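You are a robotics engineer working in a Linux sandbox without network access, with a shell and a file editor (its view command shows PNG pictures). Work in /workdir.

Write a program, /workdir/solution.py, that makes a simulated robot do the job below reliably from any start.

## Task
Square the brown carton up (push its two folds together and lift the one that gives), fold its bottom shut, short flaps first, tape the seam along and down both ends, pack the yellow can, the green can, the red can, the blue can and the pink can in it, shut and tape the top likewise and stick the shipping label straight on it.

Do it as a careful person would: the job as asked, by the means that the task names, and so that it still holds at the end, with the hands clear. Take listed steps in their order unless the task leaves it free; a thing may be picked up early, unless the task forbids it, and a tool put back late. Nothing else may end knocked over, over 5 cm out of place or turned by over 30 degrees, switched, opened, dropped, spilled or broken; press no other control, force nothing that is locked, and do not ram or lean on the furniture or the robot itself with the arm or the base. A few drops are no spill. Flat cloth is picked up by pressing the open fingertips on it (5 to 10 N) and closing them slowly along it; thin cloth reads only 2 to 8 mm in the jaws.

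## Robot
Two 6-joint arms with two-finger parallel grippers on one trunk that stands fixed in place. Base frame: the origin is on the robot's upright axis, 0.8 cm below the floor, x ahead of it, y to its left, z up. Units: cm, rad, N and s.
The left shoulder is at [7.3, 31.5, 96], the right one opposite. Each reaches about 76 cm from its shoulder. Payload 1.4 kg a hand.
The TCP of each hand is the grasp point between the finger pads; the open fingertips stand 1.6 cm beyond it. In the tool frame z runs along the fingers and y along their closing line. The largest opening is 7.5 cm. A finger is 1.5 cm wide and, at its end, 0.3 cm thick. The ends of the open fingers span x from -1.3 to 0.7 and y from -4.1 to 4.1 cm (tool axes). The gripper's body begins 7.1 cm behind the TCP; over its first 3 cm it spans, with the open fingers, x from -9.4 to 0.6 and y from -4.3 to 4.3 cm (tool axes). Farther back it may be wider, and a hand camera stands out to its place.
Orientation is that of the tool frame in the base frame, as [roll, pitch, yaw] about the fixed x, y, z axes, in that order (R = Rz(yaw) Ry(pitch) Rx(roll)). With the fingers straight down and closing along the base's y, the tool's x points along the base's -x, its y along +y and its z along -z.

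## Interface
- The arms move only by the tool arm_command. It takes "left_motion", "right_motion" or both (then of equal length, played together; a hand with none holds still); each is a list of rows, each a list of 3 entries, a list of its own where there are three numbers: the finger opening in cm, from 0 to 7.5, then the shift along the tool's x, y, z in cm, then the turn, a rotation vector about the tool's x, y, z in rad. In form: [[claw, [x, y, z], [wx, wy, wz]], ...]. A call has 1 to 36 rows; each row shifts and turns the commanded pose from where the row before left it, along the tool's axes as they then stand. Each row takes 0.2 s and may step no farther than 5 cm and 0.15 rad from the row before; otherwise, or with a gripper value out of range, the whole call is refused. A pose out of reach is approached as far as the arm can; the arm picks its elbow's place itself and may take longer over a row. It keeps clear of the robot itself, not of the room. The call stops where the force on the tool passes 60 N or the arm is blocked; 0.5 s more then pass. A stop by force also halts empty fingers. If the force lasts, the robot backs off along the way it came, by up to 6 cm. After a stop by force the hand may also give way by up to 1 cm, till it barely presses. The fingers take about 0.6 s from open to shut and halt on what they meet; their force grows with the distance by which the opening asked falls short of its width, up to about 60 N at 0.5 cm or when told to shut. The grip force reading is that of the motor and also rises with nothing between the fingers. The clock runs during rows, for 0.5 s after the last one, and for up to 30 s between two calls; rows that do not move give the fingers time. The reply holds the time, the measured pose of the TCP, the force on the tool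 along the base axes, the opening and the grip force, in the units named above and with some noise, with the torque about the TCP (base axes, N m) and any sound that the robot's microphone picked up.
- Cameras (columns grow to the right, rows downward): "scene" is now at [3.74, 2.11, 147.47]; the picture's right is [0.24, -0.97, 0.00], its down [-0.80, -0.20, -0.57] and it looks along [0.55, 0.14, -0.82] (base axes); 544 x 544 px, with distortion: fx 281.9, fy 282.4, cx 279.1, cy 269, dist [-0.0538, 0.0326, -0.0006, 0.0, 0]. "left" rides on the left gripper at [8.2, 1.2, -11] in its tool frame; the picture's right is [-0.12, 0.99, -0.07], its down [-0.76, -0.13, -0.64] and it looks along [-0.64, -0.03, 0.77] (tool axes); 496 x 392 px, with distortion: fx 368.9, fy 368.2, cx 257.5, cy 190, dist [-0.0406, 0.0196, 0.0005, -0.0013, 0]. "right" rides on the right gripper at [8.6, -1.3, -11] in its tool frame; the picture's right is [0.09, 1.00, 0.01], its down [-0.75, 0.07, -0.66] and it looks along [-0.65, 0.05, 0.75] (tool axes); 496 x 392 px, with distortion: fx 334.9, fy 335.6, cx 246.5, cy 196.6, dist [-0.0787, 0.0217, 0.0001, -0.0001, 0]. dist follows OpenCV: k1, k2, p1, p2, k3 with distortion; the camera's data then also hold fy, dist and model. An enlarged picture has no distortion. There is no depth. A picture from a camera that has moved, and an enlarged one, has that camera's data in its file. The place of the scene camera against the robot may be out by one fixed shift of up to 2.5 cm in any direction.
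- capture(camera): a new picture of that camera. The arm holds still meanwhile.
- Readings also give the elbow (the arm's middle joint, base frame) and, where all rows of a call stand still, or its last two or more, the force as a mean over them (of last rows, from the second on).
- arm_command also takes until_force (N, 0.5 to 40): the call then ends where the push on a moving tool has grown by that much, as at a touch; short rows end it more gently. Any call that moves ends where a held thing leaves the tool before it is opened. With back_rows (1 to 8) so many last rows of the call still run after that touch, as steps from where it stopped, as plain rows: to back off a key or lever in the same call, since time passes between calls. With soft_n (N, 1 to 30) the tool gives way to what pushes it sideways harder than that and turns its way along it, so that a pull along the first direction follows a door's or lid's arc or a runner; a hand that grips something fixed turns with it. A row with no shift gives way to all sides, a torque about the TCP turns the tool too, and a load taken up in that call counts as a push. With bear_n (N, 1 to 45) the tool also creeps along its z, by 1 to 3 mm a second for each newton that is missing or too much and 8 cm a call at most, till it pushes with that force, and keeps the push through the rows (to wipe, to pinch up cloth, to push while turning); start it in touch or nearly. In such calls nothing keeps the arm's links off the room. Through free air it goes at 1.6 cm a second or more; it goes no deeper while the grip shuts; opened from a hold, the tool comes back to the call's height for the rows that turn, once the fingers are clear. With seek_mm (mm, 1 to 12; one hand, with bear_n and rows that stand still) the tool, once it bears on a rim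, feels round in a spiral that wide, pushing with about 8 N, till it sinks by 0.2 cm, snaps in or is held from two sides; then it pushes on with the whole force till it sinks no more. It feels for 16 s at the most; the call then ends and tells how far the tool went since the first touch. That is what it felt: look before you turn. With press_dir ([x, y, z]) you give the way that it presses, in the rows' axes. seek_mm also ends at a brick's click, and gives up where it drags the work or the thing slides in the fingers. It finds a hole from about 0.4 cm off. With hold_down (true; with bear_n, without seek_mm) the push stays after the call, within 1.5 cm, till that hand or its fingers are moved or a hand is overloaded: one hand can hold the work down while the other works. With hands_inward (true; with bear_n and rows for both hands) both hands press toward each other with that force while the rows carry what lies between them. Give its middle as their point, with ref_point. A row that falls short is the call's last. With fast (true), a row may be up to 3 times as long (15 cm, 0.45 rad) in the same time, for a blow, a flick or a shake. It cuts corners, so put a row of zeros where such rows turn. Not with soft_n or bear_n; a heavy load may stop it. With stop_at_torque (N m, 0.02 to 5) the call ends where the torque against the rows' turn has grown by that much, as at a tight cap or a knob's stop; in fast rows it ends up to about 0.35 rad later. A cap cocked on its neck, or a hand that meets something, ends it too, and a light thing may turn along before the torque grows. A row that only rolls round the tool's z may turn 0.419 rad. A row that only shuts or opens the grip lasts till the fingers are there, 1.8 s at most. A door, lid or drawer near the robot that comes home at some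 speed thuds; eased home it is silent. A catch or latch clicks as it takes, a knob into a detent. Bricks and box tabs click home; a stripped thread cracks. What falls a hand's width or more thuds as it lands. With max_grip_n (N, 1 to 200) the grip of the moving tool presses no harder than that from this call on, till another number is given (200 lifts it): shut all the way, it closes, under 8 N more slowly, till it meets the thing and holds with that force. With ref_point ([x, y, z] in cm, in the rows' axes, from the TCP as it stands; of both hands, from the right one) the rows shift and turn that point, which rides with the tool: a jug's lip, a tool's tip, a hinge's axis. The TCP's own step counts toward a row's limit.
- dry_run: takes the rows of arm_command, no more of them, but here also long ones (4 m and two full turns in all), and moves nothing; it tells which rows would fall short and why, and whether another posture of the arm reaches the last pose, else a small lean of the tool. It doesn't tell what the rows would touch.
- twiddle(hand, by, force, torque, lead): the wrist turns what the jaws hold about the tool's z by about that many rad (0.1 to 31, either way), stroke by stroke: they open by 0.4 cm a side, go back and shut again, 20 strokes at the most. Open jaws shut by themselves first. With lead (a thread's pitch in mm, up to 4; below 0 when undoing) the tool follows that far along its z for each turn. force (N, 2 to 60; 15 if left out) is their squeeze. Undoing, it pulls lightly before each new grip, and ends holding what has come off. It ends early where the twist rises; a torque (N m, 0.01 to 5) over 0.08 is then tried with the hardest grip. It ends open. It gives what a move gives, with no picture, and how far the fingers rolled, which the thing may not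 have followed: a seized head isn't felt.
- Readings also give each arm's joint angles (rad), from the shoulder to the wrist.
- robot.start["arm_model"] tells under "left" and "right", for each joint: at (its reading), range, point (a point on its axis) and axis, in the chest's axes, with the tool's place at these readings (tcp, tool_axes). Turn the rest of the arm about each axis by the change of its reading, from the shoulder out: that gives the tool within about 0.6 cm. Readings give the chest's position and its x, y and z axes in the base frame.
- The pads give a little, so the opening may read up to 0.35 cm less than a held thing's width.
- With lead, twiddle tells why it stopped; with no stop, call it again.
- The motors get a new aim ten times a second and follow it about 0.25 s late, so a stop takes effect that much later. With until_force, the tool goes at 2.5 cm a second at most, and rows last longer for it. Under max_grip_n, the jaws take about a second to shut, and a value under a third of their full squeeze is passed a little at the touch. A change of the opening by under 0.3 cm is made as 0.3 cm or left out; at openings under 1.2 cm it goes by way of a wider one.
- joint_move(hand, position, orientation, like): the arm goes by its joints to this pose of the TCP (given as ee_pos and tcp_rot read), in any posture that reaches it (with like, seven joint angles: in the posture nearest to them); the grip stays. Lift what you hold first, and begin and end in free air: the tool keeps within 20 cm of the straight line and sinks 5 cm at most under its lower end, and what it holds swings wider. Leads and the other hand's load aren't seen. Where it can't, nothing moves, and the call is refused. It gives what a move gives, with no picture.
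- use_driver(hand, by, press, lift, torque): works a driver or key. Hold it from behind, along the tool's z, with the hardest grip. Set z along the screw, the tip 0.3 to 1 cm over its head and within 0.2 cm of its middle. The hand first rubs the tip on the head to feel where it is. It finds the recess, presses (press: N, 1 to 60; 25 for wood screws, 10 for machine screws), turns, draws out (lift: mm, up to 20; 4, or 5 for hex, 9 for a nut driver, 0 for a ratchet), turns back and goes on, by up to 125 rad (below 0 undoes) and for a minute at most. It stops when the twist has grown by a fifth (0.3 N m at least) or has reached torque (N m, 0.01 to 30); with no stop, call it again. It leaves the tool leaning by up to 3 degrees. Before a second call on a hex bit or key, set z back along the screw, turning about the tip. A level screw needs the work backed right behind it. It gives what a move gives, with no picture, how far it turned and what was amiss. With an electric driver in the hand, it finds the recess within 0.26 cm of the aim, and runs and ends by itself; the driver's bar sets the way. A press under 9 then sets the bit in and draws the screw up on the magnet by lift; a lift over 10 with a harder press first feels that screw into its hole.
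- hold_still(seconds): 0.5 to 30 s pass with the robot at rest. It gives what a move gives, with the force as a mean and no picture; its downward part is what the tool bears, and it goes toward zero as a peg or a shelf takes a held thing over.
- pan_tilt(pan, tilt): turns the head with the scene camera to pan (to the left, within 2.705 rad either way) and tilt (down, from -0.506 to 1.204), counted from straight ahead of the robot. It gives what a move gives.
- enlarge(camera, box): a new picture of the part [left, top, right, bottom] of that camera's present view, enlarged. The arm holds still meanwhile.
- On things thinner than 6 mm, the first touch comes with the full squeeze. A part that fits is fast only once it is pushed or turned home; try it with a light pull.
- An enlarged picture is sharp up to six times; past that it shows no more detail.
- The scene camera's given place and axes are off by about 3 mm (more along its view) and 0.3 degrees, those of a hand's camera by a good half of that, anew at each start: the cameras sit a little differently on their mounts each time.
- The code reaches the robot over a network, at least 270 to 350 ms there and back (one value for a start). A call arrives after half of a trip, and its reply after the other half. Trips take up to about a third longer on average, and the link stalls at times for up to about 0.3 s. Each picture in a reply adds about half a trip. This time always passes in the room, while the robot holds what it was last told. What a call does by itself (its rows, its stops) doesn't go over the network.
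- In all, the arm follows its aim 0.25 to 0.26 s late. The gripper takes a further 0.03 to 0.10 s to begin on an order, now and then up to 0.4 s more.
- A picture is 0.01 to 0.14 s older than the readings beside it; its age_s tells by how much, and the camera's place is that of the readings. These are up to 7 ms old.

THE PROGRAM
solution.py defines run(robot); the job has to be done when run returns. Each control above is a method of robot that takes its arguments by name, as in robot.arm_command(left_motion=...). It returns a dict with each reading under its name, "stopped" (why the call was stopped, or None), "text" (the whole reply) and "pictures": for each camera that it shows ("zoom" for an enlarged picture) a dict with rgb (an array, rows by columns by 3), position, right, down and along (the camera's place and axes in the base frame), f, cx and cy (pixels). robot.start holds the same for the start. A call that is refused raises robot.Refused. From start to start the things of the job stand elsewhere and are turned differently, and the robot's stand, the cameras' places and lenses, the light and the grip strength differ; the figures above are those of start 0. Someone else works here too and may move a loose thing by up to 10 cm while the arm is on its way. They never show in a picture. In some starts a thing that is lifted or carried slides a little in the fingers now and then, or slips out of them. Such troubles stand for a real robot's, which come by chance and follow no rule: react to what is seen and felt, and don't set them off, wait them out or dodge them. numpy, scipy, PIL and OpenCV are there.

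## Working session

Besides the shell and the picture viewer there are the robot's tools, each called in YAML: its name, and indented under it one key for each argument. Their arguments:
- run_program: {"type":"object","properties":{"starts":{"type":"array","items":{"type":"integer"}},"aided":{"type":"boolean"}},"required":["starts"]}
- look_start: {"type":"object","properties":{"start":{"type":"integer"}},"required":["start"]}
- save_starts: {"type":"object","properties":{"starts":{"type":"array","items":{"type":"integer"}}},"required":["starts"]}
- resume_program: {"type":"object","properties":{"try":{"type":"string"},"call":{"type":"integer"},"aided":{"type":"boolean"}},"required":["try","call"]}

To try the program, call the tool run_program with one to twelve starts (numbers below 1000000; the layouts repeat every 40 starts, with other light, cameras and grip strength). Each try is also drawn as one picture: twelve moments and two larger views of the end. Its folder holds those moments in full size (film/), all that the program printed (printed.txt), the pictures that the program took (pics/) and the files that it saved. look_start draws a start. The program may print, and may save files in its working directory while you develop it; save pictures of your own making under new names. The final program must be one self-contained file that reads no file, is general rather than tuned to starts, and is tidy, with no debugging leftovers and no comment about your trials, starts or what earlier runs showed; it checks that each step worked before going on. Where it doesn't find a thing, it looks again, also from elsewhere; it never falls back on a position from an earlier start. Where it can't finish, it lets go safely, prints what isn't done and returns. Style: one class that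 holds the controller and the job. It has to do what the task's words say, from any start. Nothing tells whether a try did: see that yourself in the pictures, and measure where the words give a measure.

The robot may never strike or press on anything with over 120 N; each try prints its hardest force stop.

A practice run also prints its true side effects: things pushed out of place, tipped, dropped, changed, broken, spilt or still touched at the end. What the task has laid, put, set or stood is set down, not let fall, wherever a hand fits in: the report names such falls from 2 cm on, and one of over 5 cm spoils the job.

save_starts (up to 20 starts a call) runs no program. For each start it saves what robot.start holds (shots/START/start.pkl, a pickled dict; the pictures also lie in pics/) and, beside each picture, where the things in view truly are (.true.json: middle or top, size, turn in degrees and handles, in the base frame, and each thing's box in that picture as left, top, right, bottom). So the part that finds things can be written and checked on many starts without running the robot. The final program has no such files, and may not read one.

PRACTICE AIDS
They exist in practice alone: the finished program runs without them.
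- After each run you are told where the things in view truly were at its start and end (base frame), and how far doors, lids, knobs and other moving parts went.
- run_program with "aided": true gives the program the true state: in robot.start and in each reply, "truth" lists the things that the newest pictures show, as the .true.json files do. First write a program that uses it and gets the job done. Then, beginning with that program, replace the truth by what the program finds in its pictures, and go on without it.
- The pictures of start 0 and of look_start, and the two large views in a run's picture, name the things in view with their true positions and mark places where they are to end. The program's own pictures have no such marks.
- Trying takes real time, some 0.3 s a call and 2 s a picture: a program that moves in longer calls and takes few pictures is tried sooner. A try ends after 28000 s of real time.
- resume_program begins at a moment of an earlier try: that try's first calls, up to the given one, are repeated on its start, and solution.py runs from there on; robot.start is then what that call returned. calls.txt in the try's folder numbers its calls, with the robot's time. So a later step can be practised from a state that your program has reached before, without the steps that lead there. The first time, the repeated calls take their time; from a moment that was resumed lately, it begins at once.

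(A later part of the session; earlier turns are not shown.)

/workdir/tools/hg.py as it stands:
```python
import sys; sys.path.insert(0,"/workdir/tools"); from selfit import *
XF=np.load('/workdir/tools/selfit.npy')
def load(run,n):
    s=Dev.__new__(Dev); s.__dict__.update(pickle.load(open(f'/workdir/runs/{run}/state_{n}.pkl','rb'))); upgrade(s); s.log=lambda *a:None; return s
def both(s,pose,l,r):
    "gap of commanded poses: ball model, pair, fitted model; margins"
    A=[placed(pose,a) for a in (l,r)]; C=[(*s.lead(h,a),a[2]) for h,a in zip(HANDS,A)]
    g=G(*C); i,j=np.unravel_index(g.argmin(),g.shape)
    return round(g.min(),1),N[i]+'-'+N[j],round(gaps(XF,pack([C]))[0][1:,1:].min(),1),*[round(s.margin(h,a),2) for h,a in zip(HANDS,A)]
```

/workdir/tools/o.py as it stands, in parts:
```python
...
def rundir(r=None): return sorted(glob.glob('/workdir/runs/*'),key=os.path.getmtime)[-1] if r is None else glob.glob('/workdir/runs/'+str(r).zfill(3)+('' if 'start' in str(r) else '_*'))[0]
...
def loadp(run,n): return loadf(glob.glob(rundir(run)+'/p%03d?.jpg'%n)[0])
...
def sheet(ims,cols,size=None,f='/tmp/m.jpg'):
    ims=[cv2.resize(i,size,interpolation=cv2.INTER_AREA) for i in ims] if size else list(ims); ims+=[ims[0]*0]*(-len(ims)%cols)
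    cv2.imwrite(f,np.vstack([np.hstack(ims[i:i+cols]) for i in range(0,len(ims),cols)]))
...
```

```bash
cd /workdir; cat src/30_eyes.py
```

```text
    # ------------------------------------------------------------------ finding things

    def shades(self, picture):
        """The picture against the table's colour, and its hue, saturation and brightness."""
        white = self.white
        if picture['camera'] != 'scene':
            pixels = picture['rgb'][:240:4, ::4].reshape(-1, 3)
            pale = pixels.min(1) > 0.7 * np.maximum(pixels.max(1), np.percentile(pixels, 60))
            white = np.median(pixels[pale] if pale.any() else pixels, axis=0)
        shade = cv2.GaussianBlur(np.float32(picture['rgb'] / (white + 1)), (0, 0), 1)
        tints = cv2.cvtColor(shade, cv2.COLOR_RGB2HSV)
        tints[..., 0] = (tints[..., 0] + 90) % 360 - 90
        return shade, tints

    def unhidden(self, picture, boxes):
        """1 where the picture shows neither the arms nor any of the boxes, else 0; at half the picture's size."""
        mask = np.float32(drawn(picture, [(corners(box), None) for box in boxes]) == 0)
        for hand in HANDS:
            load = [self.held[hand]['balls']] if self.held[hand] and picture['camera'] != hand else []
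            balls = np.vstack([hand_balls(self.opening(hand)), *load])
            points, radii = arm_balls(self.arm[hand], self.joints(hand)[None], balls)
            for point, radius in zip(points[0], radii):
                depth = (point - picture['position']) @ picture['axes'][:, 2]
                if depth > max(2 * radius, 0.6 * norm(point - picture['position'])):
                    cv2.circle(mask, np.int32(project(picture, point) / 2),
                               int(picture['focus'][0] * radius / depth / 2), 0, -1)
        return mask

    def match(self, picture, shape, guesses, reach, steps, hiding=()):
        """Fits the numbers of shape(numbers, eye) to a picture by looks and edges, within reach of one of the guesses.

        Numbers with large steps are scanned. What the picture does not tell stays as guessed.
        Also gives how far it bears out the parts that have the shape's first look.
        """
        def total(values, mask):
            return cv2.mean(values, mask)[0] * cv2.countNonZero(mask)

        def regions(x):
            parts = shape(x, picture['position'])
            canvas = drawn(picture, parts)
            tables = [np.uint8([0] + [part[1] == look for part in parts] + [0] * (255 - len(parts))) for look in signs]
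            return canvas, [(sign, cv2.LUT(canvas, table)) for sign, table in zip(signs.values(), tables)]

        def score(x):
            canvas, areas = regions(x)
            edges = (total(slopes[0], cv2.absdiff(canvas[1:], canvas[:-1]))
                     + total(slopes[1], cv2.absdiff(canvas[:, 1:], canvas[:, :-1])))
            return sum(total(*area) for area in areas) / density ** 2 + 0.4 * edges / density

        def best_near(guess, *spread):
            return max(around(guess, *spread), key=lambda x: score(x) - norm(x[:2] - guess[:2]))

        (shade, tints), clear = (image[::2, ::2] for image in self.shades(picture)), self.unhidden(picture, hiding)
        looks = dict.fromkeys(look for _, look in shape(guesses[0], picture['position']) if look)
        signs = {look: likeness(tints, look) * clear for look in looks}
        slopes = [np.minimum(4 * norm(np.diff(np.log(shade + 0.2), axis=k), axis=2), 1) for k in (0, 1)]
        slopes = [(s - np.median(s)) * clear[:len(s), :s.shape[1]] for s in slopes]
        slopes = [cv2.GaussianBlur(s, (0, 0), 0.8) + cv2.GaussianBlur(s, (0, 0), 4) for s in slopes]
        density = picture['focus'][0] / norm(guesses[0][:3] - picture['position']) / 2
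        start = max((best_near(best_near(guess, reach, 2.5), 2, 0.5) for guess in guesses), key=score)
        for step in 2 * [*steps[steps.max(1) > 20]]:
            start = best_near(max((start + step * t for t in np.linspace(-3, 3, 43)), key=score), 1, 0.5)
        steps = steps[steps.any(1)]
        best = start + climb(lambda amounts: score(start + amounts @ steps) - abs(amounts).sum(), len(steps)) @ steps
        sign, mask = regions(best)[1][0]
        self.last_match = picture, regions(best)[0], clear, score(best)  #DEV
        return best, total(np.maximum(sign, 0), mask) / (1 + total(np.maximum(abs(sign), 0.2), mask))

    def views(self):
        """Pictures of the table: from the head with the free hands out of the way, then from their cameras."""
        free = [hand for hand in HANDS if not self.held[hand] and not self.aim[hand][3].any()]
        self.park(*free)
        yield self.picture()
        for hand in free:
            for swing in (-0.5, 0.1, 0.7):
                self.travel(hand, (*forward(self.arm[hand], vec(swing, 0.4, 1, 1.45, 1.57, 0)), 7.5, NIL))
                yield self.picture(hand)
            self.park(hand)

    def spots(self, picture, look, height, size):
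        """Places at a height where patches of a look and of about a radius show against the table, the best first."""
        signs = picture | {'rgb': np.maximum(likeness(self.shades(picture)[1], look), 0)}
        view = plan_view(signs, vec(55, 0, self.table), EYE, (50, 85), 2)
        view *= cv2.fillConvexPoly(0 * view, np.int32(2 * (self.table_outline - vec(5, -85))), 1)
        view = cv2.GaussianBlur(view, (0, 0), size) - cv2.GaussianBlur(view, (0, 0), 3 * size)
        peaks = np.argwhere((view == cv2.dilate(view, np.ones((15, 15)))) & (view > 0.02))
        return [on_level(picture, project(picture, vec(5 + column / 2, row / 2 - 85, self.table)), height)
                for row, column in sorted(peaks, key=lambda peak: -view[tuple(peak)])]

    def spill(self, picture, parts, look):
        """How much of the rim round a shape has a look."""
        inside = np.uint8(drawn(picture, parts) > 0)
        rim = cv2.dilate(inside, np.ones((25, 25))) - inside
        return cv2.mean(np.maximum(likeness(self.shades(picture)[1][::2, ::2], look), 0), rim)[0]

    def locate(self, name, look, shape, guesses, steps, camera):
        """The numbers (place, yaw, more) of a thing's shape.

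        It is looked for round the first guess, if a camera is named; then all over the table, in all the guesses.
        """
        def extent(x):
            points = np.vstack([part[0] for part in shape(x, NIL)])
            return points.mean(0), norm(points - points.mean(0), axis=1).max()

        def fitted(picture, starts, reach):
            """What is nearer is left out, and so is the gun, whose colours are those of the carton and of a can."""
            far = norm(starts[0][:3] - picture['position'])
            hiding = [box for key, box in others.items()
                      if key in GUN_PARTS or norm(box[0] - picture['position']) < far]
            return self.match(picture, shape, starts, reach, steps, hiding)

        def found_at(spot, view):
            picture = self.picture(at=spot, half=size + 5) if view['camera'] == 'scene' else view
            x, borne_out = fitted(picture, [np.r_[x[:3] + spot - extent(x)[0], x[3:]] for x in guesses], 7.5)
            self.seen(name, x, borne_out); self.log('spill', self.spill(picture, shape(x, picture['position']), look))  #DEV
            return x, borne_out - self.spill(picture, shape(x, picture['position']), look)

        others = {key: box for key, box in self.obstacles.items() if key.split()[0] not in name.split() + ['table']}
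        middle, size = extent(guesses[0])
        if camera:
            picture = self.picture(camera, middle if camera == 'scene' else None, size + 4)
            numbers, share = fitted(picture, guesses[:1], 10)
            self.seen(name, numbers, share)  #DEV
            if share > {'card': 0.15, 'tape': 0.45, 'black': 0.45}.get(look, 0.22):
                return numbers
            if name == 'carton':
                raise RuntimeError('the carton is not where it was')
        self.log('SEARCH', name)  #DEV
        finds = [(None, 0)]
        for view in self.views():
            spots = [spot for spot in self.spots(view, look, middle[2], size)
                     if all(box_gap(vec(*spot[:2], box[0][2]), box) > 0 for box in others.values())]
            finds += [found_at(spot, view) for spot in spots[:3]]
            numbers, share = max(finds, key=lambda find: find[1])
            if share > 0.35:
                break
        if share < 0.2:
            raise RuntimeError(f'the {name} is not to be seen')
        return numbers

    def see_carton(self, camera='scene', any_height=False, any_flaps=False):
        """Finds the carton's pose and shear, and gives the angles that its flaps seem to have."""
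        def shape(x, eye):
            p, axes = pose_of(x)
            if not lying:
                return carton_shape((p, axes), p[2] - self.table, x[4], x[5:].clip(-15, 100), eye, bool(self.packed))
            rim = turn(1, -rad(x[4])) @ X * WIDTH / 2 + vec(0, -HEIGHT / 2, BOARD / 2)
            return carton_shape((p + axes @ rim, axes @ turn(0, np.pi / 2)), HEIGHT + FLAP, x[4], x[5:], eye)

        lying, loose = self.stance == 'lying', self.stance != 'upright' and self.flaps.max() < 45
        slack = [0 if lying else 35 if any_flaps else 8 * (10 < angle < 80) for angle in self.flaps]
        steps = np.diag([1, 1, 0, 0.06, (5 if loose else 1) * (self.shear > 5), *slack])
        steps[2, :3] = 2 * any_height * unit(self.carton[0] + 7.5 * self.carton[1][:, 0] - self.overview['position'])
        guess = np.r_[self.carton[0], yaw_of(self.carton), self.shear, self.flaps]
        most = 75 if self.shear < 5 else 45
        numbers = self.locate('carton', 'card', shape, turned(guess, range(-most, most + 1, 15)), steps, camera)
        self.carton, self.shear = pose_of(numbers), max(numbers[4], 2)
        self.obstacles['carton'] = box_round(shape(np.r_[numbers[:5], self.flaps], NIL), self.carton[1])
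        return numbers[5:].clip(-15, 100)

    def see_flaps(self):
        self.flaps = self.see_carton(None, any_flaps=True)
        self.see_carton()

    def see_can(self, colour, camera, any_size=False, any_lean=False):
        """Finds a can, and gives its radius and height."""
        def axis_of(x):
            return turn(2, x[3]) @ X if x[4] else Z

        def shape(x, eye):
            top, axes = self.can_at(x, axis_of(x))
            return can_shape((top + (x[6] - self.can_height) * Z, axes), x[5], x[6], colour, eye)

        top, axes = self.cans.get(colour) or self.can_at(NIL, Z)
        guess = np.r_[top - axes[:, 2] * self.can_height / 2, np.arctan2(axes[1, 2], axes[0, 2]), axes[2, 2] < 0.5,
                      self.can_radius, self.can_height]
        steps = np.diag([2, 2, 0, 0.2 * any_lean, 0, 0.7 * any_size, 0])
        steps[2, (0, 1, 6)] = 3 * any_size * unit(top - self.overview['position'])
        upright, lying = (np.r_[guess[:4], lies, guess[5:]] for lies in (0, 1))
        guesses = [upright] + turned(lying, range(0, 360, 20)) if any_lean else [guess]
        numbers = self.locate(f'{colour} can', colour, shape, guesses, steps, camera)
        self.note_can(colour, self.can_at(numbers, axis_of(numbers)))
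        return numbers[5:]

    def see_rigid(self, name, look, shape, pose, camera, spin):
        guesses = turned(np.r_[pose[0], yaw_of(pose)], range(0, 360, 15))
        steps = np.diag([1, 1, 0, spin])
        return pose_of(self.locate(name, look, lambda x, eye: shape(pose_of(x)), guesses, steps, camera))

    def see_gun(self, camera):
        self.gun = p, axes = self.see_rigid('tape gun', 'tape', gun_shape, self.gun, camera, 0.1)
        self.obstacles |= {part: (p + axes @ middle, axes, half) for part, (middle, half) in GUN_PARTS.items()}

    def see_label(self, camera='scene'):
        self.label = self.see_rigid('label on its feeder', 'black', label_shape, self.label, camera, 0.15)
        self.obstacles['feeder'] = box_round(label_shape(self.label), self.label[1])

    def label_lies_at(self, pose, within):
        numbers, share = self.match(self.picture(at=pose[0], half=14), lambda x, eye: label_shape(pose_of(x))[1:],
                                    [np.r_[pose[0], yaw_of(pose)]], 0, np.diag([1, 1, 0, 0.15]))
        self.seen('label', numbers, share)  #DEV
        return share > 0.6 and apart(pose_of(numbers), pose) < within

    def find_table_outline(self):
        """The hull of the plain, table-coloured parts of the overview."""
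        view = plan_view(self.overview, vec(55, 0, self.table), EYE, (40, 85), 2).astype(np.float32)
        shade = np.log((cv2.GaussianBlur(view, (0, 0), 1) + 10) / (self.white + 10))
        change = cv2.morphologyEx(shade, cv2.MORPH_GRADIENT, np.ones((3, 3))).max(2)
        plain = opened((change < 0.1) & (np.ptp(shade, axis=2) < 0.12) & (shade.mean(2) > -0.45), 5)
        parts = [pixels / 2 + vec(15, -85) for pixels in blobs(plain)]
        parts = [part for part in parts if (abs(part - vec(52, 0)) < vec(14, 40)).all(1).sum() > 20]
        self.table_outline = cv2.convexHull(np.vstack(parts).astype(np.float32))

    def inside_table(self, point):
        return cv2.pointPolygonTest(self.table_outline, (float(point[0]), float(point[1])), True)

    def set_table(self, height):
        """Notes the table's height, with all that stands on it; the place of work keeps off its edge."""
        rise, self.table = (height - self.table) * Z, height
        self.carton, self.gun, self.label = ((p + rise, axes) for p, axes in (self.carton, self.gun, self.label))
        self.cans = {colour: (top + rise, axes) for colour, (top, axes) in self.cans.items()}
        self.obstacles['table'] = (vec(60, 0, height - 5), EYE, vec(45, 90, 5))
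        self.find_table_outline()
        self.bench = vec(41 + np.clip(11 - self.inside_table((41, 3)), 0, 2.5), 0, height)

    def survey(self):
        """Finds all the things. The flat carton's size in the picture tells the table's height."""
        self.set_table(USUAL_TABLE)
        self.see_carton(None)
        self.see_carton(any_height=True)
        p, axes = self.carton
        self.carton = (vec(*p[:2], self.table), axes)
        self.set_table(p[2] + 0.85)
        self.see_carton()
        self.see_gun(None)
        self.see_label(None)
        for colour in SLOTS:
            self.see_can(colour, None)
        sizes = [self.see_can(colour, 'scene', any_size=True) for colour in SLOTS]
        self.can_radius, self.can_height = np.median(sizes, axis=0) + 0.1
        for colour, (_, height) in zip(SLOTS, sizes):
            pixel = project(self.overview, vec(*self.cans[colour][0][:2], self.table + height))
            self.note_can(colour, (on_level(self.overview, pixel, self.table + self.can_height), EYE))
```

```bash
cd /workdir; sed -n 1,62p runs/126_start327/log.txt | cut -c1-220; ls runs/126_start327 | head -30; ls runs/126_start336 | head -60; cat src/constants.py
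```

```text
[76] tips [0.05, 0.07, 0.05, 0.01, 0.03, 0.05, 0.08, 0.13, 3.81, 0.15, 0.16, 2.77, 0.02, 0.03, 0.02, 0.07, 0.08, 0.14, 0.06] views [0.2, 0.2, 0.2, 0.2, 0.3, 0.1, 0.2, 0.2, 0.2, 0.2, 0.2, 0.2, 0.2, 0.2] scatter 0.03 joint
[79] SEARCH carton
[81] see carton [ 50.1  20.   74.  -84.    2.    0.    0.    0.    0. ] 0.95 T 
[81] spill 0.0
[82] see carton [ 50.8  20.6  72.5 -84.    2.    0.    0.    0.    0. ] 0.99 T 
[83] see carton [ 50.3  20.5  73.3 -84.    2.    0.    0.    0.    0. ] 0.97 T 
[83] SEARCH tape gun
[85] see tape gun [ 49.2 -24.9  76.2 246. ] 0.9 off [ 0.9 -0.2  0.1  0. ]
[85] spill 0.0
[85] SEARCH label on its feeder
[87] see label on its feeder [ 66.5 -23.7  80.8   6. ] 0.91 off [ 0.8  0.1  0.1 -0.4]
[87] spill 0.02
[88] see label on its feeder [ 74.1  34.8  80.8 184. ] 0.39 off [ 8.4 58.6  0.1 -2. ]
[88] spill 0.15
[89] see label on its feeder [ 57.9  32.7  80.8 -53. ] 0.27 off [-7.8 56.5  0.1 30.8]
[89] spill 0.11
[89] SEARCH yellow can
[91] see yellow can [49.6  48.4  77.8   0.    0.    2.65  9.  ] 0.91 off [ 0.9  0.  -0.3  0. ]
[91] spill 0.0
[92] see yellow can [76.5  27.1  77.8   0.    0.    2.65  9.  ] 0.0 off [ 27.8 -21.3  -0.3   0. ]
[92] spill 0.09
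[92] SEARCH green can
[94] see green can [67.   38.5  77.8   0.    0.    2.65  9.  ] 0.93 off [ 1.  -0.  -0.3  0. ]
[94] spill 0.0
[94] SEARCH red can
[96] see red can [ 51.   -17.    77.8    0.     0.     2.65   9.  ] 0.02 off [-15.9 -45.9  -0.3   0. ]
[96] spill 0.23
[97] see red can [67.9  28.9  77.8   0.    0.    2.65  9.  ] 0.85 off [ 1.  -0.  -0.3  0. ]
[97] spill 0.0
[97] SEARCH blue can
[99] see blue can [49.6  56.9  77.8   0.    0.    2.65  9.  ] 0.79 off [ 1.   0.  -0.3  0. ]
[99] spill 0.0
[99] SEARCH pink can
[101] see pink can [64.   48.5  77.8   0.    0.    2.65  9.  ] 0.9 off [ 1.   0.  -0.3  0. ]
[101] spill 0.0
[102] see yellow can [49.6  48.4  77.8   0.    0.    2.65  9.  ] 0.91 off [ 0.9  0.  -0.3  0. ]
[103] see green can [66.9  38.4  77.8   0.    0.    2.65  9.06] 0.93 off [ 0.9 -0.1 -0.2  0. ]
[104] see red can [67.9  28.8  77.8   0.    0.    2.63  9.  ] 0.86 off [ 1.  -0.1 -0.3  0. ]
[105] see blue can [49.5  56.9  77.8   0.    0.    2.65  9.06] 0.8 off [ 0.9 -0.  -0.2  0. ]
[106] see pink can [63.9  48.5  77.8   0.    0.    2.65  9.12] 0.89 off [ 0.9 -0.  -0.2  0. ]
[106] CHECKPOINT lay_carton_open  t 143.3
[107] LEANT 22.37
[108] see tape gun [  49.2  -25.    76.2 -113. ] 0.0 off [ 0.9 -0.3  0.1  0.7]
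[108] SEARCH tape gun
[111] see tape gun [  49.2  -24.9   76.2 -114. ] 0.9 off [ 0.9 -0.2  0.1 -0.3]
[111] spill 0.0
[112] LEANT 22.47
[113] see tape gun [  49.1  -25.    76.2 -114. ] 0.0 off [ 0.8 -0.3  0.1 -0.3]
[113] SEARCH tape gun
[116] see tape gun [  49.2  -24.9   76.2 -114. ] 0.9 off [ 0.9 -0.2  0.1 -0.2]
[116] spill 0.0
[117] LEANT 22.44
[118] see tape gun [  49.1  -25.    76.2 -114. ] 0.0 off [ 0.8 -0.3  0.1 -0.2]
[118] SEARCH tape gun
[121] see tape gun [  49.2  -24.9   76.2 -114. ] 0.9 off [ 0.9 -0.2  0.1 -0.3]
[121] spill 0.0
[122] LEANT 22.48
[123] see tape gun [  49.   -25.    76.2 -114. ] 0.0 off [ 0.7 -0.3  0.1 -0.3]
[123] SEARCH tape gun
[126] see tape gun [  49.2  -24.9   76.2 -114. ] 0.9 off [ 0.9 -0.2  0.1 -0.2]
[126] spill 0.0
[126] TROUBLE the tape gun could not be gripped
calls.txt
film
film.png
log.txt
p004s.jpg
p004s.pkl
p005z.jpg
p005z.pkl
p007l.jpg
p007l.pkl
p009l.jpg
p009l.pkl
p011l.jpg
p011l.pkl
p013l.jpg
p013l.pkl
p015l.jpg
p015l.pkl
p018l.jpg
p018l.pkl
p020l.jpg
p020l.pkl
p022z.jpg
p022z.pkl
p024z.jpg
p024z.pkl
p026z.jpg
p026z.pkl
p028z.jpg
p028z.pkl
calls.txt
film
film.png
log.txt
p004s.jpg
p004s.pkl
p005z.jpg
p005z.pkl
p007l.jpg
p007l.pkl
p009l.jpg
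p009l.pkl
p011l.jpg
p011l.pkl
p013l.jpg
p013l.pkl
p015l.jpg
p015l.pkl
p017l.jpg
p017l.pkl
p019l.jpg
p019l.pkl
p021z.jpg
p021z.pkl
p023z.jpg
p023z.pkl
p025z.jpg
p025z.pkl
p027z.jpg
p027z.pkl
p029z.jpg
p029z.pkl
p031z.jpg
p031z.pkl
p033z.jpg
p033z.pkl
p035z.jpg
p035z.pkl
p037z.jpg
p037z.pkl
p039z.jpg
p039z.pkl
p042r.jpg
p042r.pkl
p044r.jpg
p044r.pkl
p046r.jpg
p046r.pkl
p048r.jpg
p048r.pkl
p050r.jpg
p050r.pkl
p052r.jpg
p052r.pkl
p054r.jpg
p054r.pkl
p056z.jpg
p056z.pkl
p058z.jpg
p058z.pkl

# Looks, against the colour of the table: least and most hue, saturation and brightness
LOOKS = {'card': ((8, 0.24, -1), (46, 2, 9)), 'tape': ((16, 0.5, -1), (42, 2, 9)),
         'yellow': ((37, 0.33, -1), (72, 2, 9)), 'green': ((90, 0.16, -1), (170, 2, 9)),
         'red': ((-14, 0.35, -1), (21, 2, 9)), 'blue': ((195, 0.2, -1), (255, 2, 9)),
         'pink': ((-65, 0.13, -1), (0, 0.6, 9)), 'black': ((-99, -1, -1), (999, 2, 0.7)),
         'white': ((-99, -1, 0.7), (999, 0.25, 9)), 'any': ((-99, -1, -1), (999, 2, 9))}
USUAL_TABLE = 74

# The carton. Its frame has x along the seam and lies in the middle of the upper rim; while the carton is
# flat or on its side, it lies on the table under the middle of the lower long wall.
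LENGTH, WIDTH, HEIGHT, FLAP, BOARD = 21.2, 15.2, 11.1, 7.5, 0.37
LEVER = 5.7  # from a flap's hinge to the finger that folds it
CREASED = 30  # the least angle at which a flap rests that has been folded
SPRINGING = (75, 60, 45, 30)  # the angles by which a finger follows a flap back up

# The cans. A can's frame lies in its top, with z along its axis.
# Their places in the carton: x and y, and the heading, tilt and lean that keep the hand off the flaps
SLOTS = {'yellow': (6.8, -3.6, 180, 44, 11), 'green': (-0.2, -3.6, 180, -3, 11), 'red': (-7, -3.6, 180, -3, 11),
         'blue': (3.9, 3.9, 90, 3, 0), 'pink': (-3.9, 3.9, 90, 3, 0)}
PACKING_PLACE = -3, 9, -18  # the carton's x, y and yaw against the place of work
CAN_TILTS = (0, 15, 30, 45, 55, 63, 90, 110, 125, 135, -45, -55, -63, -90)  # of the fingers against a can's axis
# Radius and depth, as shares of a can's, of the rings between its pale and its painted bands
CAN_RINGS = vec((1, 0.9), (1, 0.84), (1, 0.81), (1, 0.635), (1, 0.235), (1, 0.17), (0.85, 0.04), (0.85, 0))

# The tape gun. Its frame lies in its middle, with x along the handle toward the roll.
GUN_ROLLER, GUN_ROLL, GUN_GRIP = vec(14.15, -5.05, 0), vec(3.4, 0.85, 0), vec(-6.2, -1.75, -0.7)
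GUN_PARTS = {'gun handle': (vec(-9.05, -1.75, 0), vec(6.15, 1, 1.6)), 'gun roll': (GUN_ROLL, vec(5.1, 5.1, 2.9)),
             'gun nose': (vec(11.5, -3.5, 0), vec(3.8, 2.8, 2.9))}
GUN_BALLS = np.array([(-14, -1.75, 0, 1.6), (-11, -1.75, 0, 1.6), (13, -4, 0, 3), (9.5, -3, 0, 3)]
                     + [(3.4 + 3 * np.cos(a), 0.85 + 3 * np.sin(a), 0, 3) for a in np.arange(6) * np.pi / 3])
# What is heard of a whole strip, with the carton's edges marked: tape rips off the roll, and snaps where it ends
WHOLE_STRIP = r'rip rip edge (rip ){6,}edge rip .*snap'

# The shipping label. Its frame lies in its middle, with x from the free end toward the feeder.
LABEL, FEEDER, FEEDER_MIDDLE = vec(11.4, 7.6, 0), vec(10.8, 11.8, 7.5), vec(2.95, 0, -3.75)
```

```bash
cd /workdir; cat src/60_tape.py; cat src/dev.py; cat tools/o.py
```

```text
    # ------------------------------------------------------------------ taping

    @staticmethod
    def gun_grasp(way):
        """The aim (gun frame) at the handle: 1 is the grasp for taping, -1 has the hand the other way round."""
        return GUN_GRIP + (way - 1) * 0.7 * X, frame(vec(0.4 - 0.11 * way, 0, -1), way * X), 5.5, NIL

    def way_to_grip_gun(self, pose):
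        return 1 if self.margin('right', placed(pose, self.gun_grasp(1))) > -0.15 else -1

    def room_for_gun(self, pose):
        """How far it would lie from the other things and from the table's edge."""
        balls = pose[0] + GUN_BALLS[:, :3] @ pose[1].T, GUN_BALLS[:, 3]
        return min(3, *self.gaps(balls, 'table', *GUN_PARTS).values(), *[self.inside_table(p) - 2 for p in balls[0]])

    def lay_gun_aside(self):
        """Lays it well to the right of the work, pointing the way that suits taping."""
        def cost(pose):
            return (norm(pose[0] - self.gun[0]) + 1.5 * pose[0][1] - 30 * self.room_for_gun(pose)
                    + 300 * max(0.25 - self.margin('right', placed(pose, self.gun_grasp(1))), 0))

        self.grip_gun(self.way_to_grip_gun(self.gun))
        places = product(range(28, 50, 3), range(-46, -29, 3), (-80, -95))
        self.put_gun_down(min(((vec(x, y, self.gun[0][2]), turn(2, rad(yaw))) for x, y, yaw in places), key=cost))
        self.gun_aside = True

    def put_gun_back(self):
        """Lays it where it was found, or just beside that if the carton stands too close."""
        p, axes = home = self.gun_home or self.gun
        for slack in (3.7, 3.8, 4.2):
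            if norm(self.gun[0] - p) > slack or self.gun[1][:, 0] @ axes[:, 0] < np.cos(rad(15)):
                self.grip_gun(self.way_to_grip_gun(home))
                poses = [(vec(p[0], p[1] - shift, self.gun[0][2]), axes) for shift in (0, 0.7, 1.4, 2.1)]
                self.put_gun_down(max(poses, key=lambda pose: min(self.room_for_gun(pose), 0.7)))

    def take_gun(self):
        if self.way_to_grip_gun(self.gun) < 0:
            self.lay_gun_aside()
        self.grip_gun(1)

    def crowding(self, aim):
        """By how much the right hand comes too close to the trunk."""
        return np.clip(2.3 - self.gaps(self.balls_at('right', changed(aim, opening=5.5)))[0], 0, 3.2)

    def grip_gun(self, way):
        """Lifts it by its handle. Near the trunk, the hand leans, and comes and goes aslant."""
        p, axes, opening, _ = grasp = self.gun_grasp(way)
        for _ in range(4):
            before = self.gun
            lean = turn(0, self.crowding(placed(before, grasp)) / 8 * before[1][1, 0])
            aim, away = (p, lean @ axes, opening, NIL), before[1] @ lean @ lean @ Z
            self.travel('right', changed(aim, 9 * lean @ Z), self.gun)
            self.see_gun('right')
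            if apart(self.gun, before) < 2 and self.aim['right'][2] == opening:
                self.gun_home = self.gun_home or self.gun
                self.move(self.gun, 2, right=[changed(aim, 5 * lean @ Z), aim])
                self.grip(0, 'right')
                if 1.5 < self.opening('right') < 3.2:
                    self.hold_gun_at(p, axes)
                    for part in GUN_PARTS:
                        del self.obstacles[part]
                    self.nudge('right', 12 * away)
                    return
                self.grip(opening, 'right')
                self.nudge('right', 9 * away)
        raise RuntimeError('the tape gun could not be gripped')

    def hold_gun_at(self, p, axes):
        """Notes the tool's pose in the gun's frame."""
        self.held['right'] = {'name': 'tape gun', 'grasp': (p, axes, 0, NIL), 'tip': (GUN_ROLLER - p) @ axes,
                              'weight': 4.5, 'middle': (vec(2, -0.5, 0) - p) @ axes,
                              'balls': np.c_[(GUN_BALLS[:, :3] - p) @ axes, GUN_BALLS[:, 3]]}

    def see_gun_in_hand(self):
        """Notes how far the gun has pivoted between the fingers, which takes its roller off the seam."""
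        def shape(x, eye):
            return gun_shape(placed(self.pose('right'), (*undone((p, turn(1, x[3]) @ axes)), 0, NIL)))[:4]

        self.travel('right', self.roller_at(14.5, 6, 12), self.carton)
        (p, axes, _, _), roller = self.held['right']['grasp'], self.tip('right')
        self.held['right'] = None
        guesses = [np.r_[roller, pivot] for pivot in (0, -0.15, 0.15)]
        numbers, share = self.match(self.picture(at=roller, half=14), shape, guesses, 0, np.diag([0, 0, 0, 0.1]))
        self.log('pivot', deg(numbers[3]), share)  #DEV
        self.hold_gun_at(p, turn(1, numbers[3] * (share > 0.78)) @ axes)

    def put_gun_down(self, pose):
        grasp = self.held['right']['grasp']
        self.gun = pose[0] + self.crowding(placed(pose, grasp)) * X, pose[1]
        self.travel('right', changed(grasp, 11 * Z), self.gun)
        self.move(self.gun, right=changed(grasp, 1.5 * Z))
        self.move(self.gun, 0.5, right=changed(grasp, 0.3 * Z))
        self.held['right'] = None
        self.move(self.gun, right=grasp, dwell=2)
        self.grip(5, 'right')
        self.nudge('right', 9 * Z)
        self.see_gun('right')
        if apart(self.gun, self.gun_home) < 1.3:
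            self.gun_home = None

    def roller_at(self, x, z, lean, along=0, up=0):
        """The aim (carton frame) with the roller over the seam and the handle leaning toward the robot."""
        axes = turn(1, -rad(lean)) @ np.c_[-Z, X, -Y]
        aim = placed((vec(x, 0, z) - axes @ GUN_ROLLER, axes), self.held['right']['grasp'])
        return changed(aim, force=vec(along, 0, up))

    def roll(self, *waypoints, step=0.5, dwell=0):
        """Moves the gun while the left hand leans against its push, and gives the roller's x and z."""
        hold, along = self.aim['left'], self.carton[1][:, 0]
        aims = [placed(self.carton, self.roller_at(*waypoint)) for waypoint in waypoints]
        n = len(self.sounds)  #DEV
        self.move(step=step, dwell=dwell, right=aims,
                  left=[changed(hold, force=hold[3] * Z - along * (aim[3] @ along)) for aim in aims])
        x, y, z = (self.tip('right') - self.carton[0]) @ self.carton[1]
        self.log('roll', vec(*waypoints[-1]), 'at', vec(x, y, z), 'F', (self.push('right') @ self.carton[1]).round(), 'lean', round(deg(np.arcsin((self.pose('right')[1] @ self.held['right']['grasp'][1].T)[2, 1]))), 'rips', self.sounds[n:].count('rip'))  #DEV
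        return x, z

    @staticmethod
    def across_seam(height, opening, force=0):
        """The left hand's aim with one fingertip on each long flap, at the near end."""
        return touch(vec(-6.5, 0, height + 0.2), frame(0.3 * X - Z, -X), opening, -force * Z)

    def hold_flaps_shut(self):
        self.approach(left=lambda: self.across_seam(8.5, 7.5))
        self.move(self.carton, 1, dwell=3, left=[self.across_seam(*waypoint) for waypoint in (
            (7, 7.5), (3.6, 7.5), (2, 6.3, 4), (1, 5.7, 8), (0, 5.5, 24), (0, 3, 24))])
        self.expect('the long flaps do not go down', 'left')

    def tape_seam(self):
        """With the flaps held shut: up the far end, along the seam and down the near end, feeling for both edges."""
        def beside_seam(height, force=0):
            return touch(vec(-2, 6.3, height + 0.2), self.long_fork('left', 90)[1], 0, -force * Z)

        self.flaps[:] = 90
        self.see_carton()
        self.travel('right', self.roller_at(14.5, 3, 12), self.carton)
        self.sounds = ''
        self.move(self.carton, right=[self.roller_at(14, -6, 8), self.roller_at(12.4, -6, 8)])
        wall = self.roll((11.5, -6, 8, -6), dwell=2)[0]
        x = wall = self.roll((wall, -5, 8, -5, 1), (wall, -1.5, 14, -4.5, 1), step=0.4)[0]
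        for height in np.arange(-1.1, 4, 0.35):
            x, top = self.roll((wall, height, 14, -4.5 if x > wall - 0.3 else -2.5, 0.7), step=0.2)
            if x < wall - 1:
                break
        self.sounds += 'edge '
        top = self.roll((wall - 1.2, top + 0.1, 14))[1]
        self.roll((wall - 1.2, top - 0.1, 14, 0, -5.5))
        top = self.roll((wall - 5.5, top, 3, -1, -6))[1]
        self.move(left=[changed(self.aim['left']), changed(self.aim['left'], self.carton[1] @ vec(-2, 2, 2.5))])
        self.move(self.carton, left=[changed(beside_seam(3), vec(-4, 1, 0)), beside_seam(3), beside_seam(0),
                                     beside_seam(0, 20)])
        self.snap('hold2', self.carton[0], 16)  #DEV
        top = self.roll((0, top, 20, -1, -6), (-7, top, 38, -1, -6), (-9.5, top, 43, -1, -4.5), step=0.6)[1]
        for place in np.arange(-10.2, -16, -0.5):
            x, z = self.roll((place, top, 45, -0.5, np.interp(place, (-11.7, -10.7), (-2.7, -4))), step=0.25)
            if z < top - 0.7:
                break
        x = self.roll((x, top - 1.5, 50, 0, -1), (x, top - 1.7, 54, 4, -1), step=0.4)[0]
        self.sounds += 'edge '
        self.cut_tape(*self.roll((x, top - 6.2, 54, 4.5, -1.5), step=0.4))
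        self.move(self.carton, left=[beside_seam(0), beside_seam(7)])
        self.log('sounds', self.sounds)  #DEV
        if not re.search(WHOLE_STRIP, self.sounds):
            raise RuntimeError('the tape did not run from end to end')

    def cut_tape(self, x, z):
        """Tips the blade onto the tape, and takes the gun off the carton."""
        self.roll((x, z, 40, 5), (x - 0.5, z - 0.3, 28, 5), dwell=1)
        self.roll((x - 3, z, 30), (x - 3.5, 7, 30), step=1.5)
        self.snap('cut', self.carton[0], 16)  #DEV

import pickle, base64, json, traceback, time
np.set_printoptions(precision=2,suppress=True,linewidth=170)
def upgrade(s):
    for k,v in s.cans.items():
        if not isinstance(v,tuple):
            s.cans[k]=v,EYE
            s.can_height=v[2]-s.table if k not in getattr(s,'packed',[]) else v[2]-s.carton[0][2]+HEIGHT-2*BOARD
class Dev(CartonPacker):
    def __init__(s,robot,state=None):
        s.n=0; super().__init__(robot); s.__dict__.update(state or {}); upgrade(s)
        if state and 'turning_force' not in state: s.turning_force=3.5
        if state and 'gun_aside' not in state: s.gun_aside=bool(s.gun_home)
        if state and 'overview' in state: s.overview['rgb']=cv2.imdecode(s.overview['rgb'],1)
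    def log(s,*a):
        with open('log.txt','a') as f: print(f'[{s.n}]',*[round(float(v),2) if isinstance(v,float) else v for v in a],file=f)
    def push(self, hand):
        """The force that the working point exerts, from the give of the soft joints."""
        q, trust = self.joints(hand), 1 / vec(0.4, 1.2, 0.8, 0.1, 0.1, 0.1)
        torque = JOINT_STIFFNESS * (self.posture[hand] - q)
        lever = jacobian(self.arm[hand], q, self.tip(hand)) * trust
        return self.aim[hand][3] + np.linalg.lstsq(lever.T, torque * trust, rcond=None)[0]
    def dump(s,name,v): pickle.dump(v,open(name+'.pkl','wb'))
    def save(s,tag=''):
        s.dump(f'state_{s.n}',{k:v for k,v in s.__dict__.items() if k not in('robot','reading','misses','last_match')}|({'overview':s.overview|{'rgb':cv2.imencode('.jpg',s.overview['rgb'],[1,97])[1]}} if hasattr(s,'overview') else {})|{'reading':{k:v for k,v in s.reading.items() if k!='pictures'}}); s.log('CHECKPOINT',tag,'t',s.reading['t'])
    def call(s,name,**kw):
        s.n+=1; r=super().call(name,**kw)
        if getattr(s,'leant',0)>8: s.log('LEANT',s.leant)
        s.leant=0
        if r.get('stopped'): s.log('STOP',r['stopped'])
        for l in r['text'].split('\n'):
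            if l and not l.startswith(('t:','left_','right_','chest','head','left joints','right joints','stopped','taken','stops so far')) and 'times; it has' not in l and set(l[7:].split(', '))!={'rip'}: s.log('TEXT',l)
        if r.get('truth') and r.get('pictures'): json.dump(r['truth'],open(f'truth_{s.n:03d}.json','w'))
        return r
    def play(s,paths):
        n=getattr(s,'trace',0); L=len(next(iter(paths.values())))
        if not n or not any(a[3].any() for p in paths.values() for a in p): return super().play(paths)
        text=''
        for i in range(0,L,n):
            text+=super().play({h:p[i:i+n] for h,p in paths.items()}); s.show('tr',list(paths)); s.snap('tr',s.carton[0],20)
        return text
    def lead(s,h,aim):
        m=inverse(s.arm[h],*s.within_reach(h,aim)[:2])
        if m[1]<0 and getattr(s,'warned',0)!=s.n: s.warned=s.n; s.log('UNREACHABLE',h,aim[0],*m)
        return super().lead(h,aim)
    def picture(s,camera='scene',at=None,half=None):
        c=super().picture(camera,at,half); k=camera[0] if at is None else 'z'
        cv2.imwrite(f'p{s.n:03d}{k}.jpg',c['rgb'][...,::-1],[1,97]); s.dump(f'p{s.n:03d}{k}',{a:b for a,b in c.items() if a!='rgb'}|{'q':{h:s.joints(h) for h in HANDS},'w':{h:s.opening(h) for h in HANDS},'state':{k:v for k,v in s.__dict__.items() if k not in('robot','reading','overview','misses','last_match')}})
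        return c
    def show(s,tag='',hands=HANDS):
        s.log(tag,*[v for h in hands for v in ('|',h[0],s.tip(h).round(1),'lag',s.lag(h).round(1),'F',s.push(h).round(0),'w',s.opening(h))])
    def seen(s,name,x,share):
        T=s.truth(); t=T.get({'carton':'brown carton','tape gun':'red tape gun','label on its feeder':'shipping label','label':'shipping label'}.get(name,name)); e=''
        if t and name!='carton': e='off %s'%np.r_[x[:2]-t['centre'][:2],x[6]-t['size'][2] if 'can' in name else x[2]-t['centre'][2],t['tilt'] if 'can' in name else (deg(x[3])-t['yaw']+45)%90-45].round(1)
        elif t: e='T '+' '.join(''.join(w[:1] for w in k.split()[2:4])+'%.0f'%v['now'] for k,v in sorted(T.items()) if abs(v.get('now',0))>0.9 and k[-9:] not in ('back wall','ight wall') and (s.stance!='upright' or 'bottom' not in k))+(' tilt %d'%t['tilt'] if t['tilt']%90 else '')
        s.log('see',name,np.r_[x[:3].round(1),round(deg(x[3])),x[4:].round(0 if name=='carton' else 2)],round(share,2),e)
    def truth(s): return {t['name']:t for t in s.reading.get('truth',[])}
    def tell(s,tag=''):
        T=s.truth(); b=T.get('brown carton'); i=T.get('brown carton inside')
        if T: s.log(tag,'TRUE',' '.join(''.join(w[:2] for w in k.split()[2:4])+'=%.0f'%t['now'] for k,t in sorted(T.items()) if abs(t.get('now',0))>0.9 and k[-9:] not in ('back wall','ight wall')),b and (b['centre'],b['yaw'],b['tilt']),i and i['top'])
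    def snap(s,tag='',at=None,half=22):
        c=s.picture('scene',at,half); s.tell(tag); return c

def guarded(job):
    def run(robot):
        s=Dev(robot,STATE)
        try: job(s)
        except Exception: s.log('FAILED',' | '.join(l.strip() for l in traceback.format_exc().split('\n')[3:] if l.strip(' ~^') and 'File' not in l)[-700:])
        s.save('end')
    return run
import sys,glob,os; sys.path.insert(0,'/workdir'); os.environ['OMP_NUM_THREADS']='1'
from core import *
def rundir(r=None): return sorted(glob.glob('/workdir/runs/*'),key=os.path.getmtime)[-1] if r is None else glob.glob('/workdir/runs/'+str(r).zfill(3)+('' if 'start' in str(r) else '_*'))[0]
def loadf(f):
    c=pickle.load(open(f[:-4]+'.pkl','rb')); c['rgb']=cv2.imread(f)[...,::-1].copy(); t=os.path.dirname(f)+'/truth_'+os.path.basename(f)[1:-5]+'.json'
    c['truth']={a['name']:a for a in json.load(open(t))} if os.path.exists(t) else {}; return c
def loadp(run,n): return loadf(glob.glob(rundir(run)+'/p%03d?.jpg'%n)[0])
def shot_truth(k):
    return {t['name']:t for f in glob.glob(f'/workdir/shots/{k}/pics/*.true.json') for t in json.load(open(f))['things']}
def draw(im,c,P,col=(0,255,255),r=1):
    for u in project(c,np.array(P)).reshape(-1,2): cv2.circle(im,(int(u[0]*8),int(u[1]*8)),r*8,col,-1,cv2.LINE_AA,3)
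def sheet(ims,cols,size=None,f='/tmp/m.jpg'):
    ims=[cv2.resize(i,size,interpolation=cv2.INTER_AREA) for i in ims] if size else list(ims); ims+=[ims[0]*0]*(-len(ims)%cols)
    cv2.imwrite(f,np.vstack([np.hstack(ims[i:i+cols]) for i in range(0,len(ims),cols)]))
def offline(c,f=None):
    "a Dev with the state of a saved picture"
    s=Dev.__new__(Dev); s.can_height=9; s.__dict__.update(c['state']); upgrade(s); s.joints=lambda h:c['q'][h]; s.opening=lambda h:c['w'][h]; s.overview=c; s.log=lambda *a:None
    c.setdefault('camera','scene' if c['rgb'].shape[0]==c['rgb'].shape[1] else min(HANDS,key=lambda h:norm(s.pose(h)[0]-c['position'])))
    return s
def overlay(s,text=''):
    c,canvas,clear,_=s.last_match; im=np.clip(c['rgb'][...,::-1]*1.3,0,255).astype(np.uint8); k=cv2.resize(canvas,im.shape[1::-1],interpolation=0)
    im[cv2.resize(clear,im.shape[1::-1],interpolation=0)==0,0]=120
    im[:-1,:-1][(k[1:,:-1]!=k[:-1,:-1])|(k[:-1,1:]!=k[:-1,:-1])]=(0,255,0); cv2.putText(im,text,(5,30),0,1,(0,255,255),2); return im
def lognums(d,key): return [int(l[1:l.index(']')]) for l in open(d+'/log.txt') if key in l]
def cshape(s):
    def shape(x,eye):
        p,axes=pose_of(x)
        if s.stance!='lying': return carton_shape((p, axes), p[2] - s.table, x[4], x[5:], eye, 'red' not in s.obstacles)
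        rim = turn(1, -rad(x[4])) @ X * WIDTH / 2 + vec(0, -HEIGHT / 2, BOARD / 2)
        return carton_shape((p + axes @ rim, axes @ turn(0, np.pi / 2)), HEIGHT + FLAP, x[4], x[5:], eye)
    return shape
```

```bash
cd /workdir; rm -f /tmp/m.jpg; cat > /tmp/a.py <<'E'
import sys; sys.path.insert(0,"/workdir/tools")
from hg import *; from o import *
ims=[]
for run,n in (('126_start327',108),('126_start327',85),('126_start336',83),('126_start336',85)):
    fs=glob.glob(rundir(run)+'/p%03d?.jpg'%n)
    print(run,n,fs)
    if not fs: continue
    c=loadp(run,n); ims.append(c['rgb'][...,::-1].copy())
sheet(ims,2,(500,420))
E
python3 /tmp/a.py; ls runs/126_start336 | grep jpg | tail -16; grep -n "def likeness" -A14 src/helpers.py; grep -n "self.white" src/*.py | cut -c1-170
```

```text
126_start327 108 ['/workdir/runs/126_start327/p108r.jpg']
126_start327 85 ['/workdir/runs/126_start327/p085z.jpg']
126_start336 83 ['/workdir/runs/126_start336/p083s.jpg']
126_start336 85 ['/workdir/runs/126_start336/p085l.jpg']
p068z.jpg
p070z.jpg
p072z.jpg
p074z.jpg
p076s.jpg
p079s.jpg
p080z.jpg
p081z.jpg
p082z.jpg
p083s.jpg
p085l.jpg
p087l.jpg
p089l.jpg
p092r.jpg
p094r.jpg
p096r.jpg
src/20_calib.py:65:        light = cv2.erode(brightness, np.ones((21, 21))) > 0.5 * self.white.max()
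src/20_calib.py:154:        self.white = np.median(plan_view(self.overview, vec(50, 0, USUAL_TABLE), EYE, (20, 55), 1), axis=(0, 1))
src/30_eyes.py:6:        white = self.white
src/30_eyes.py:208:        shade = np.log((cv2.GaussianBlur(view, (0, 0), 1) + 10) / (self.white + 10))
src/init.py:1:        self.overview = self.white = self.table_outline = self.bench = self.gun_home = None
```

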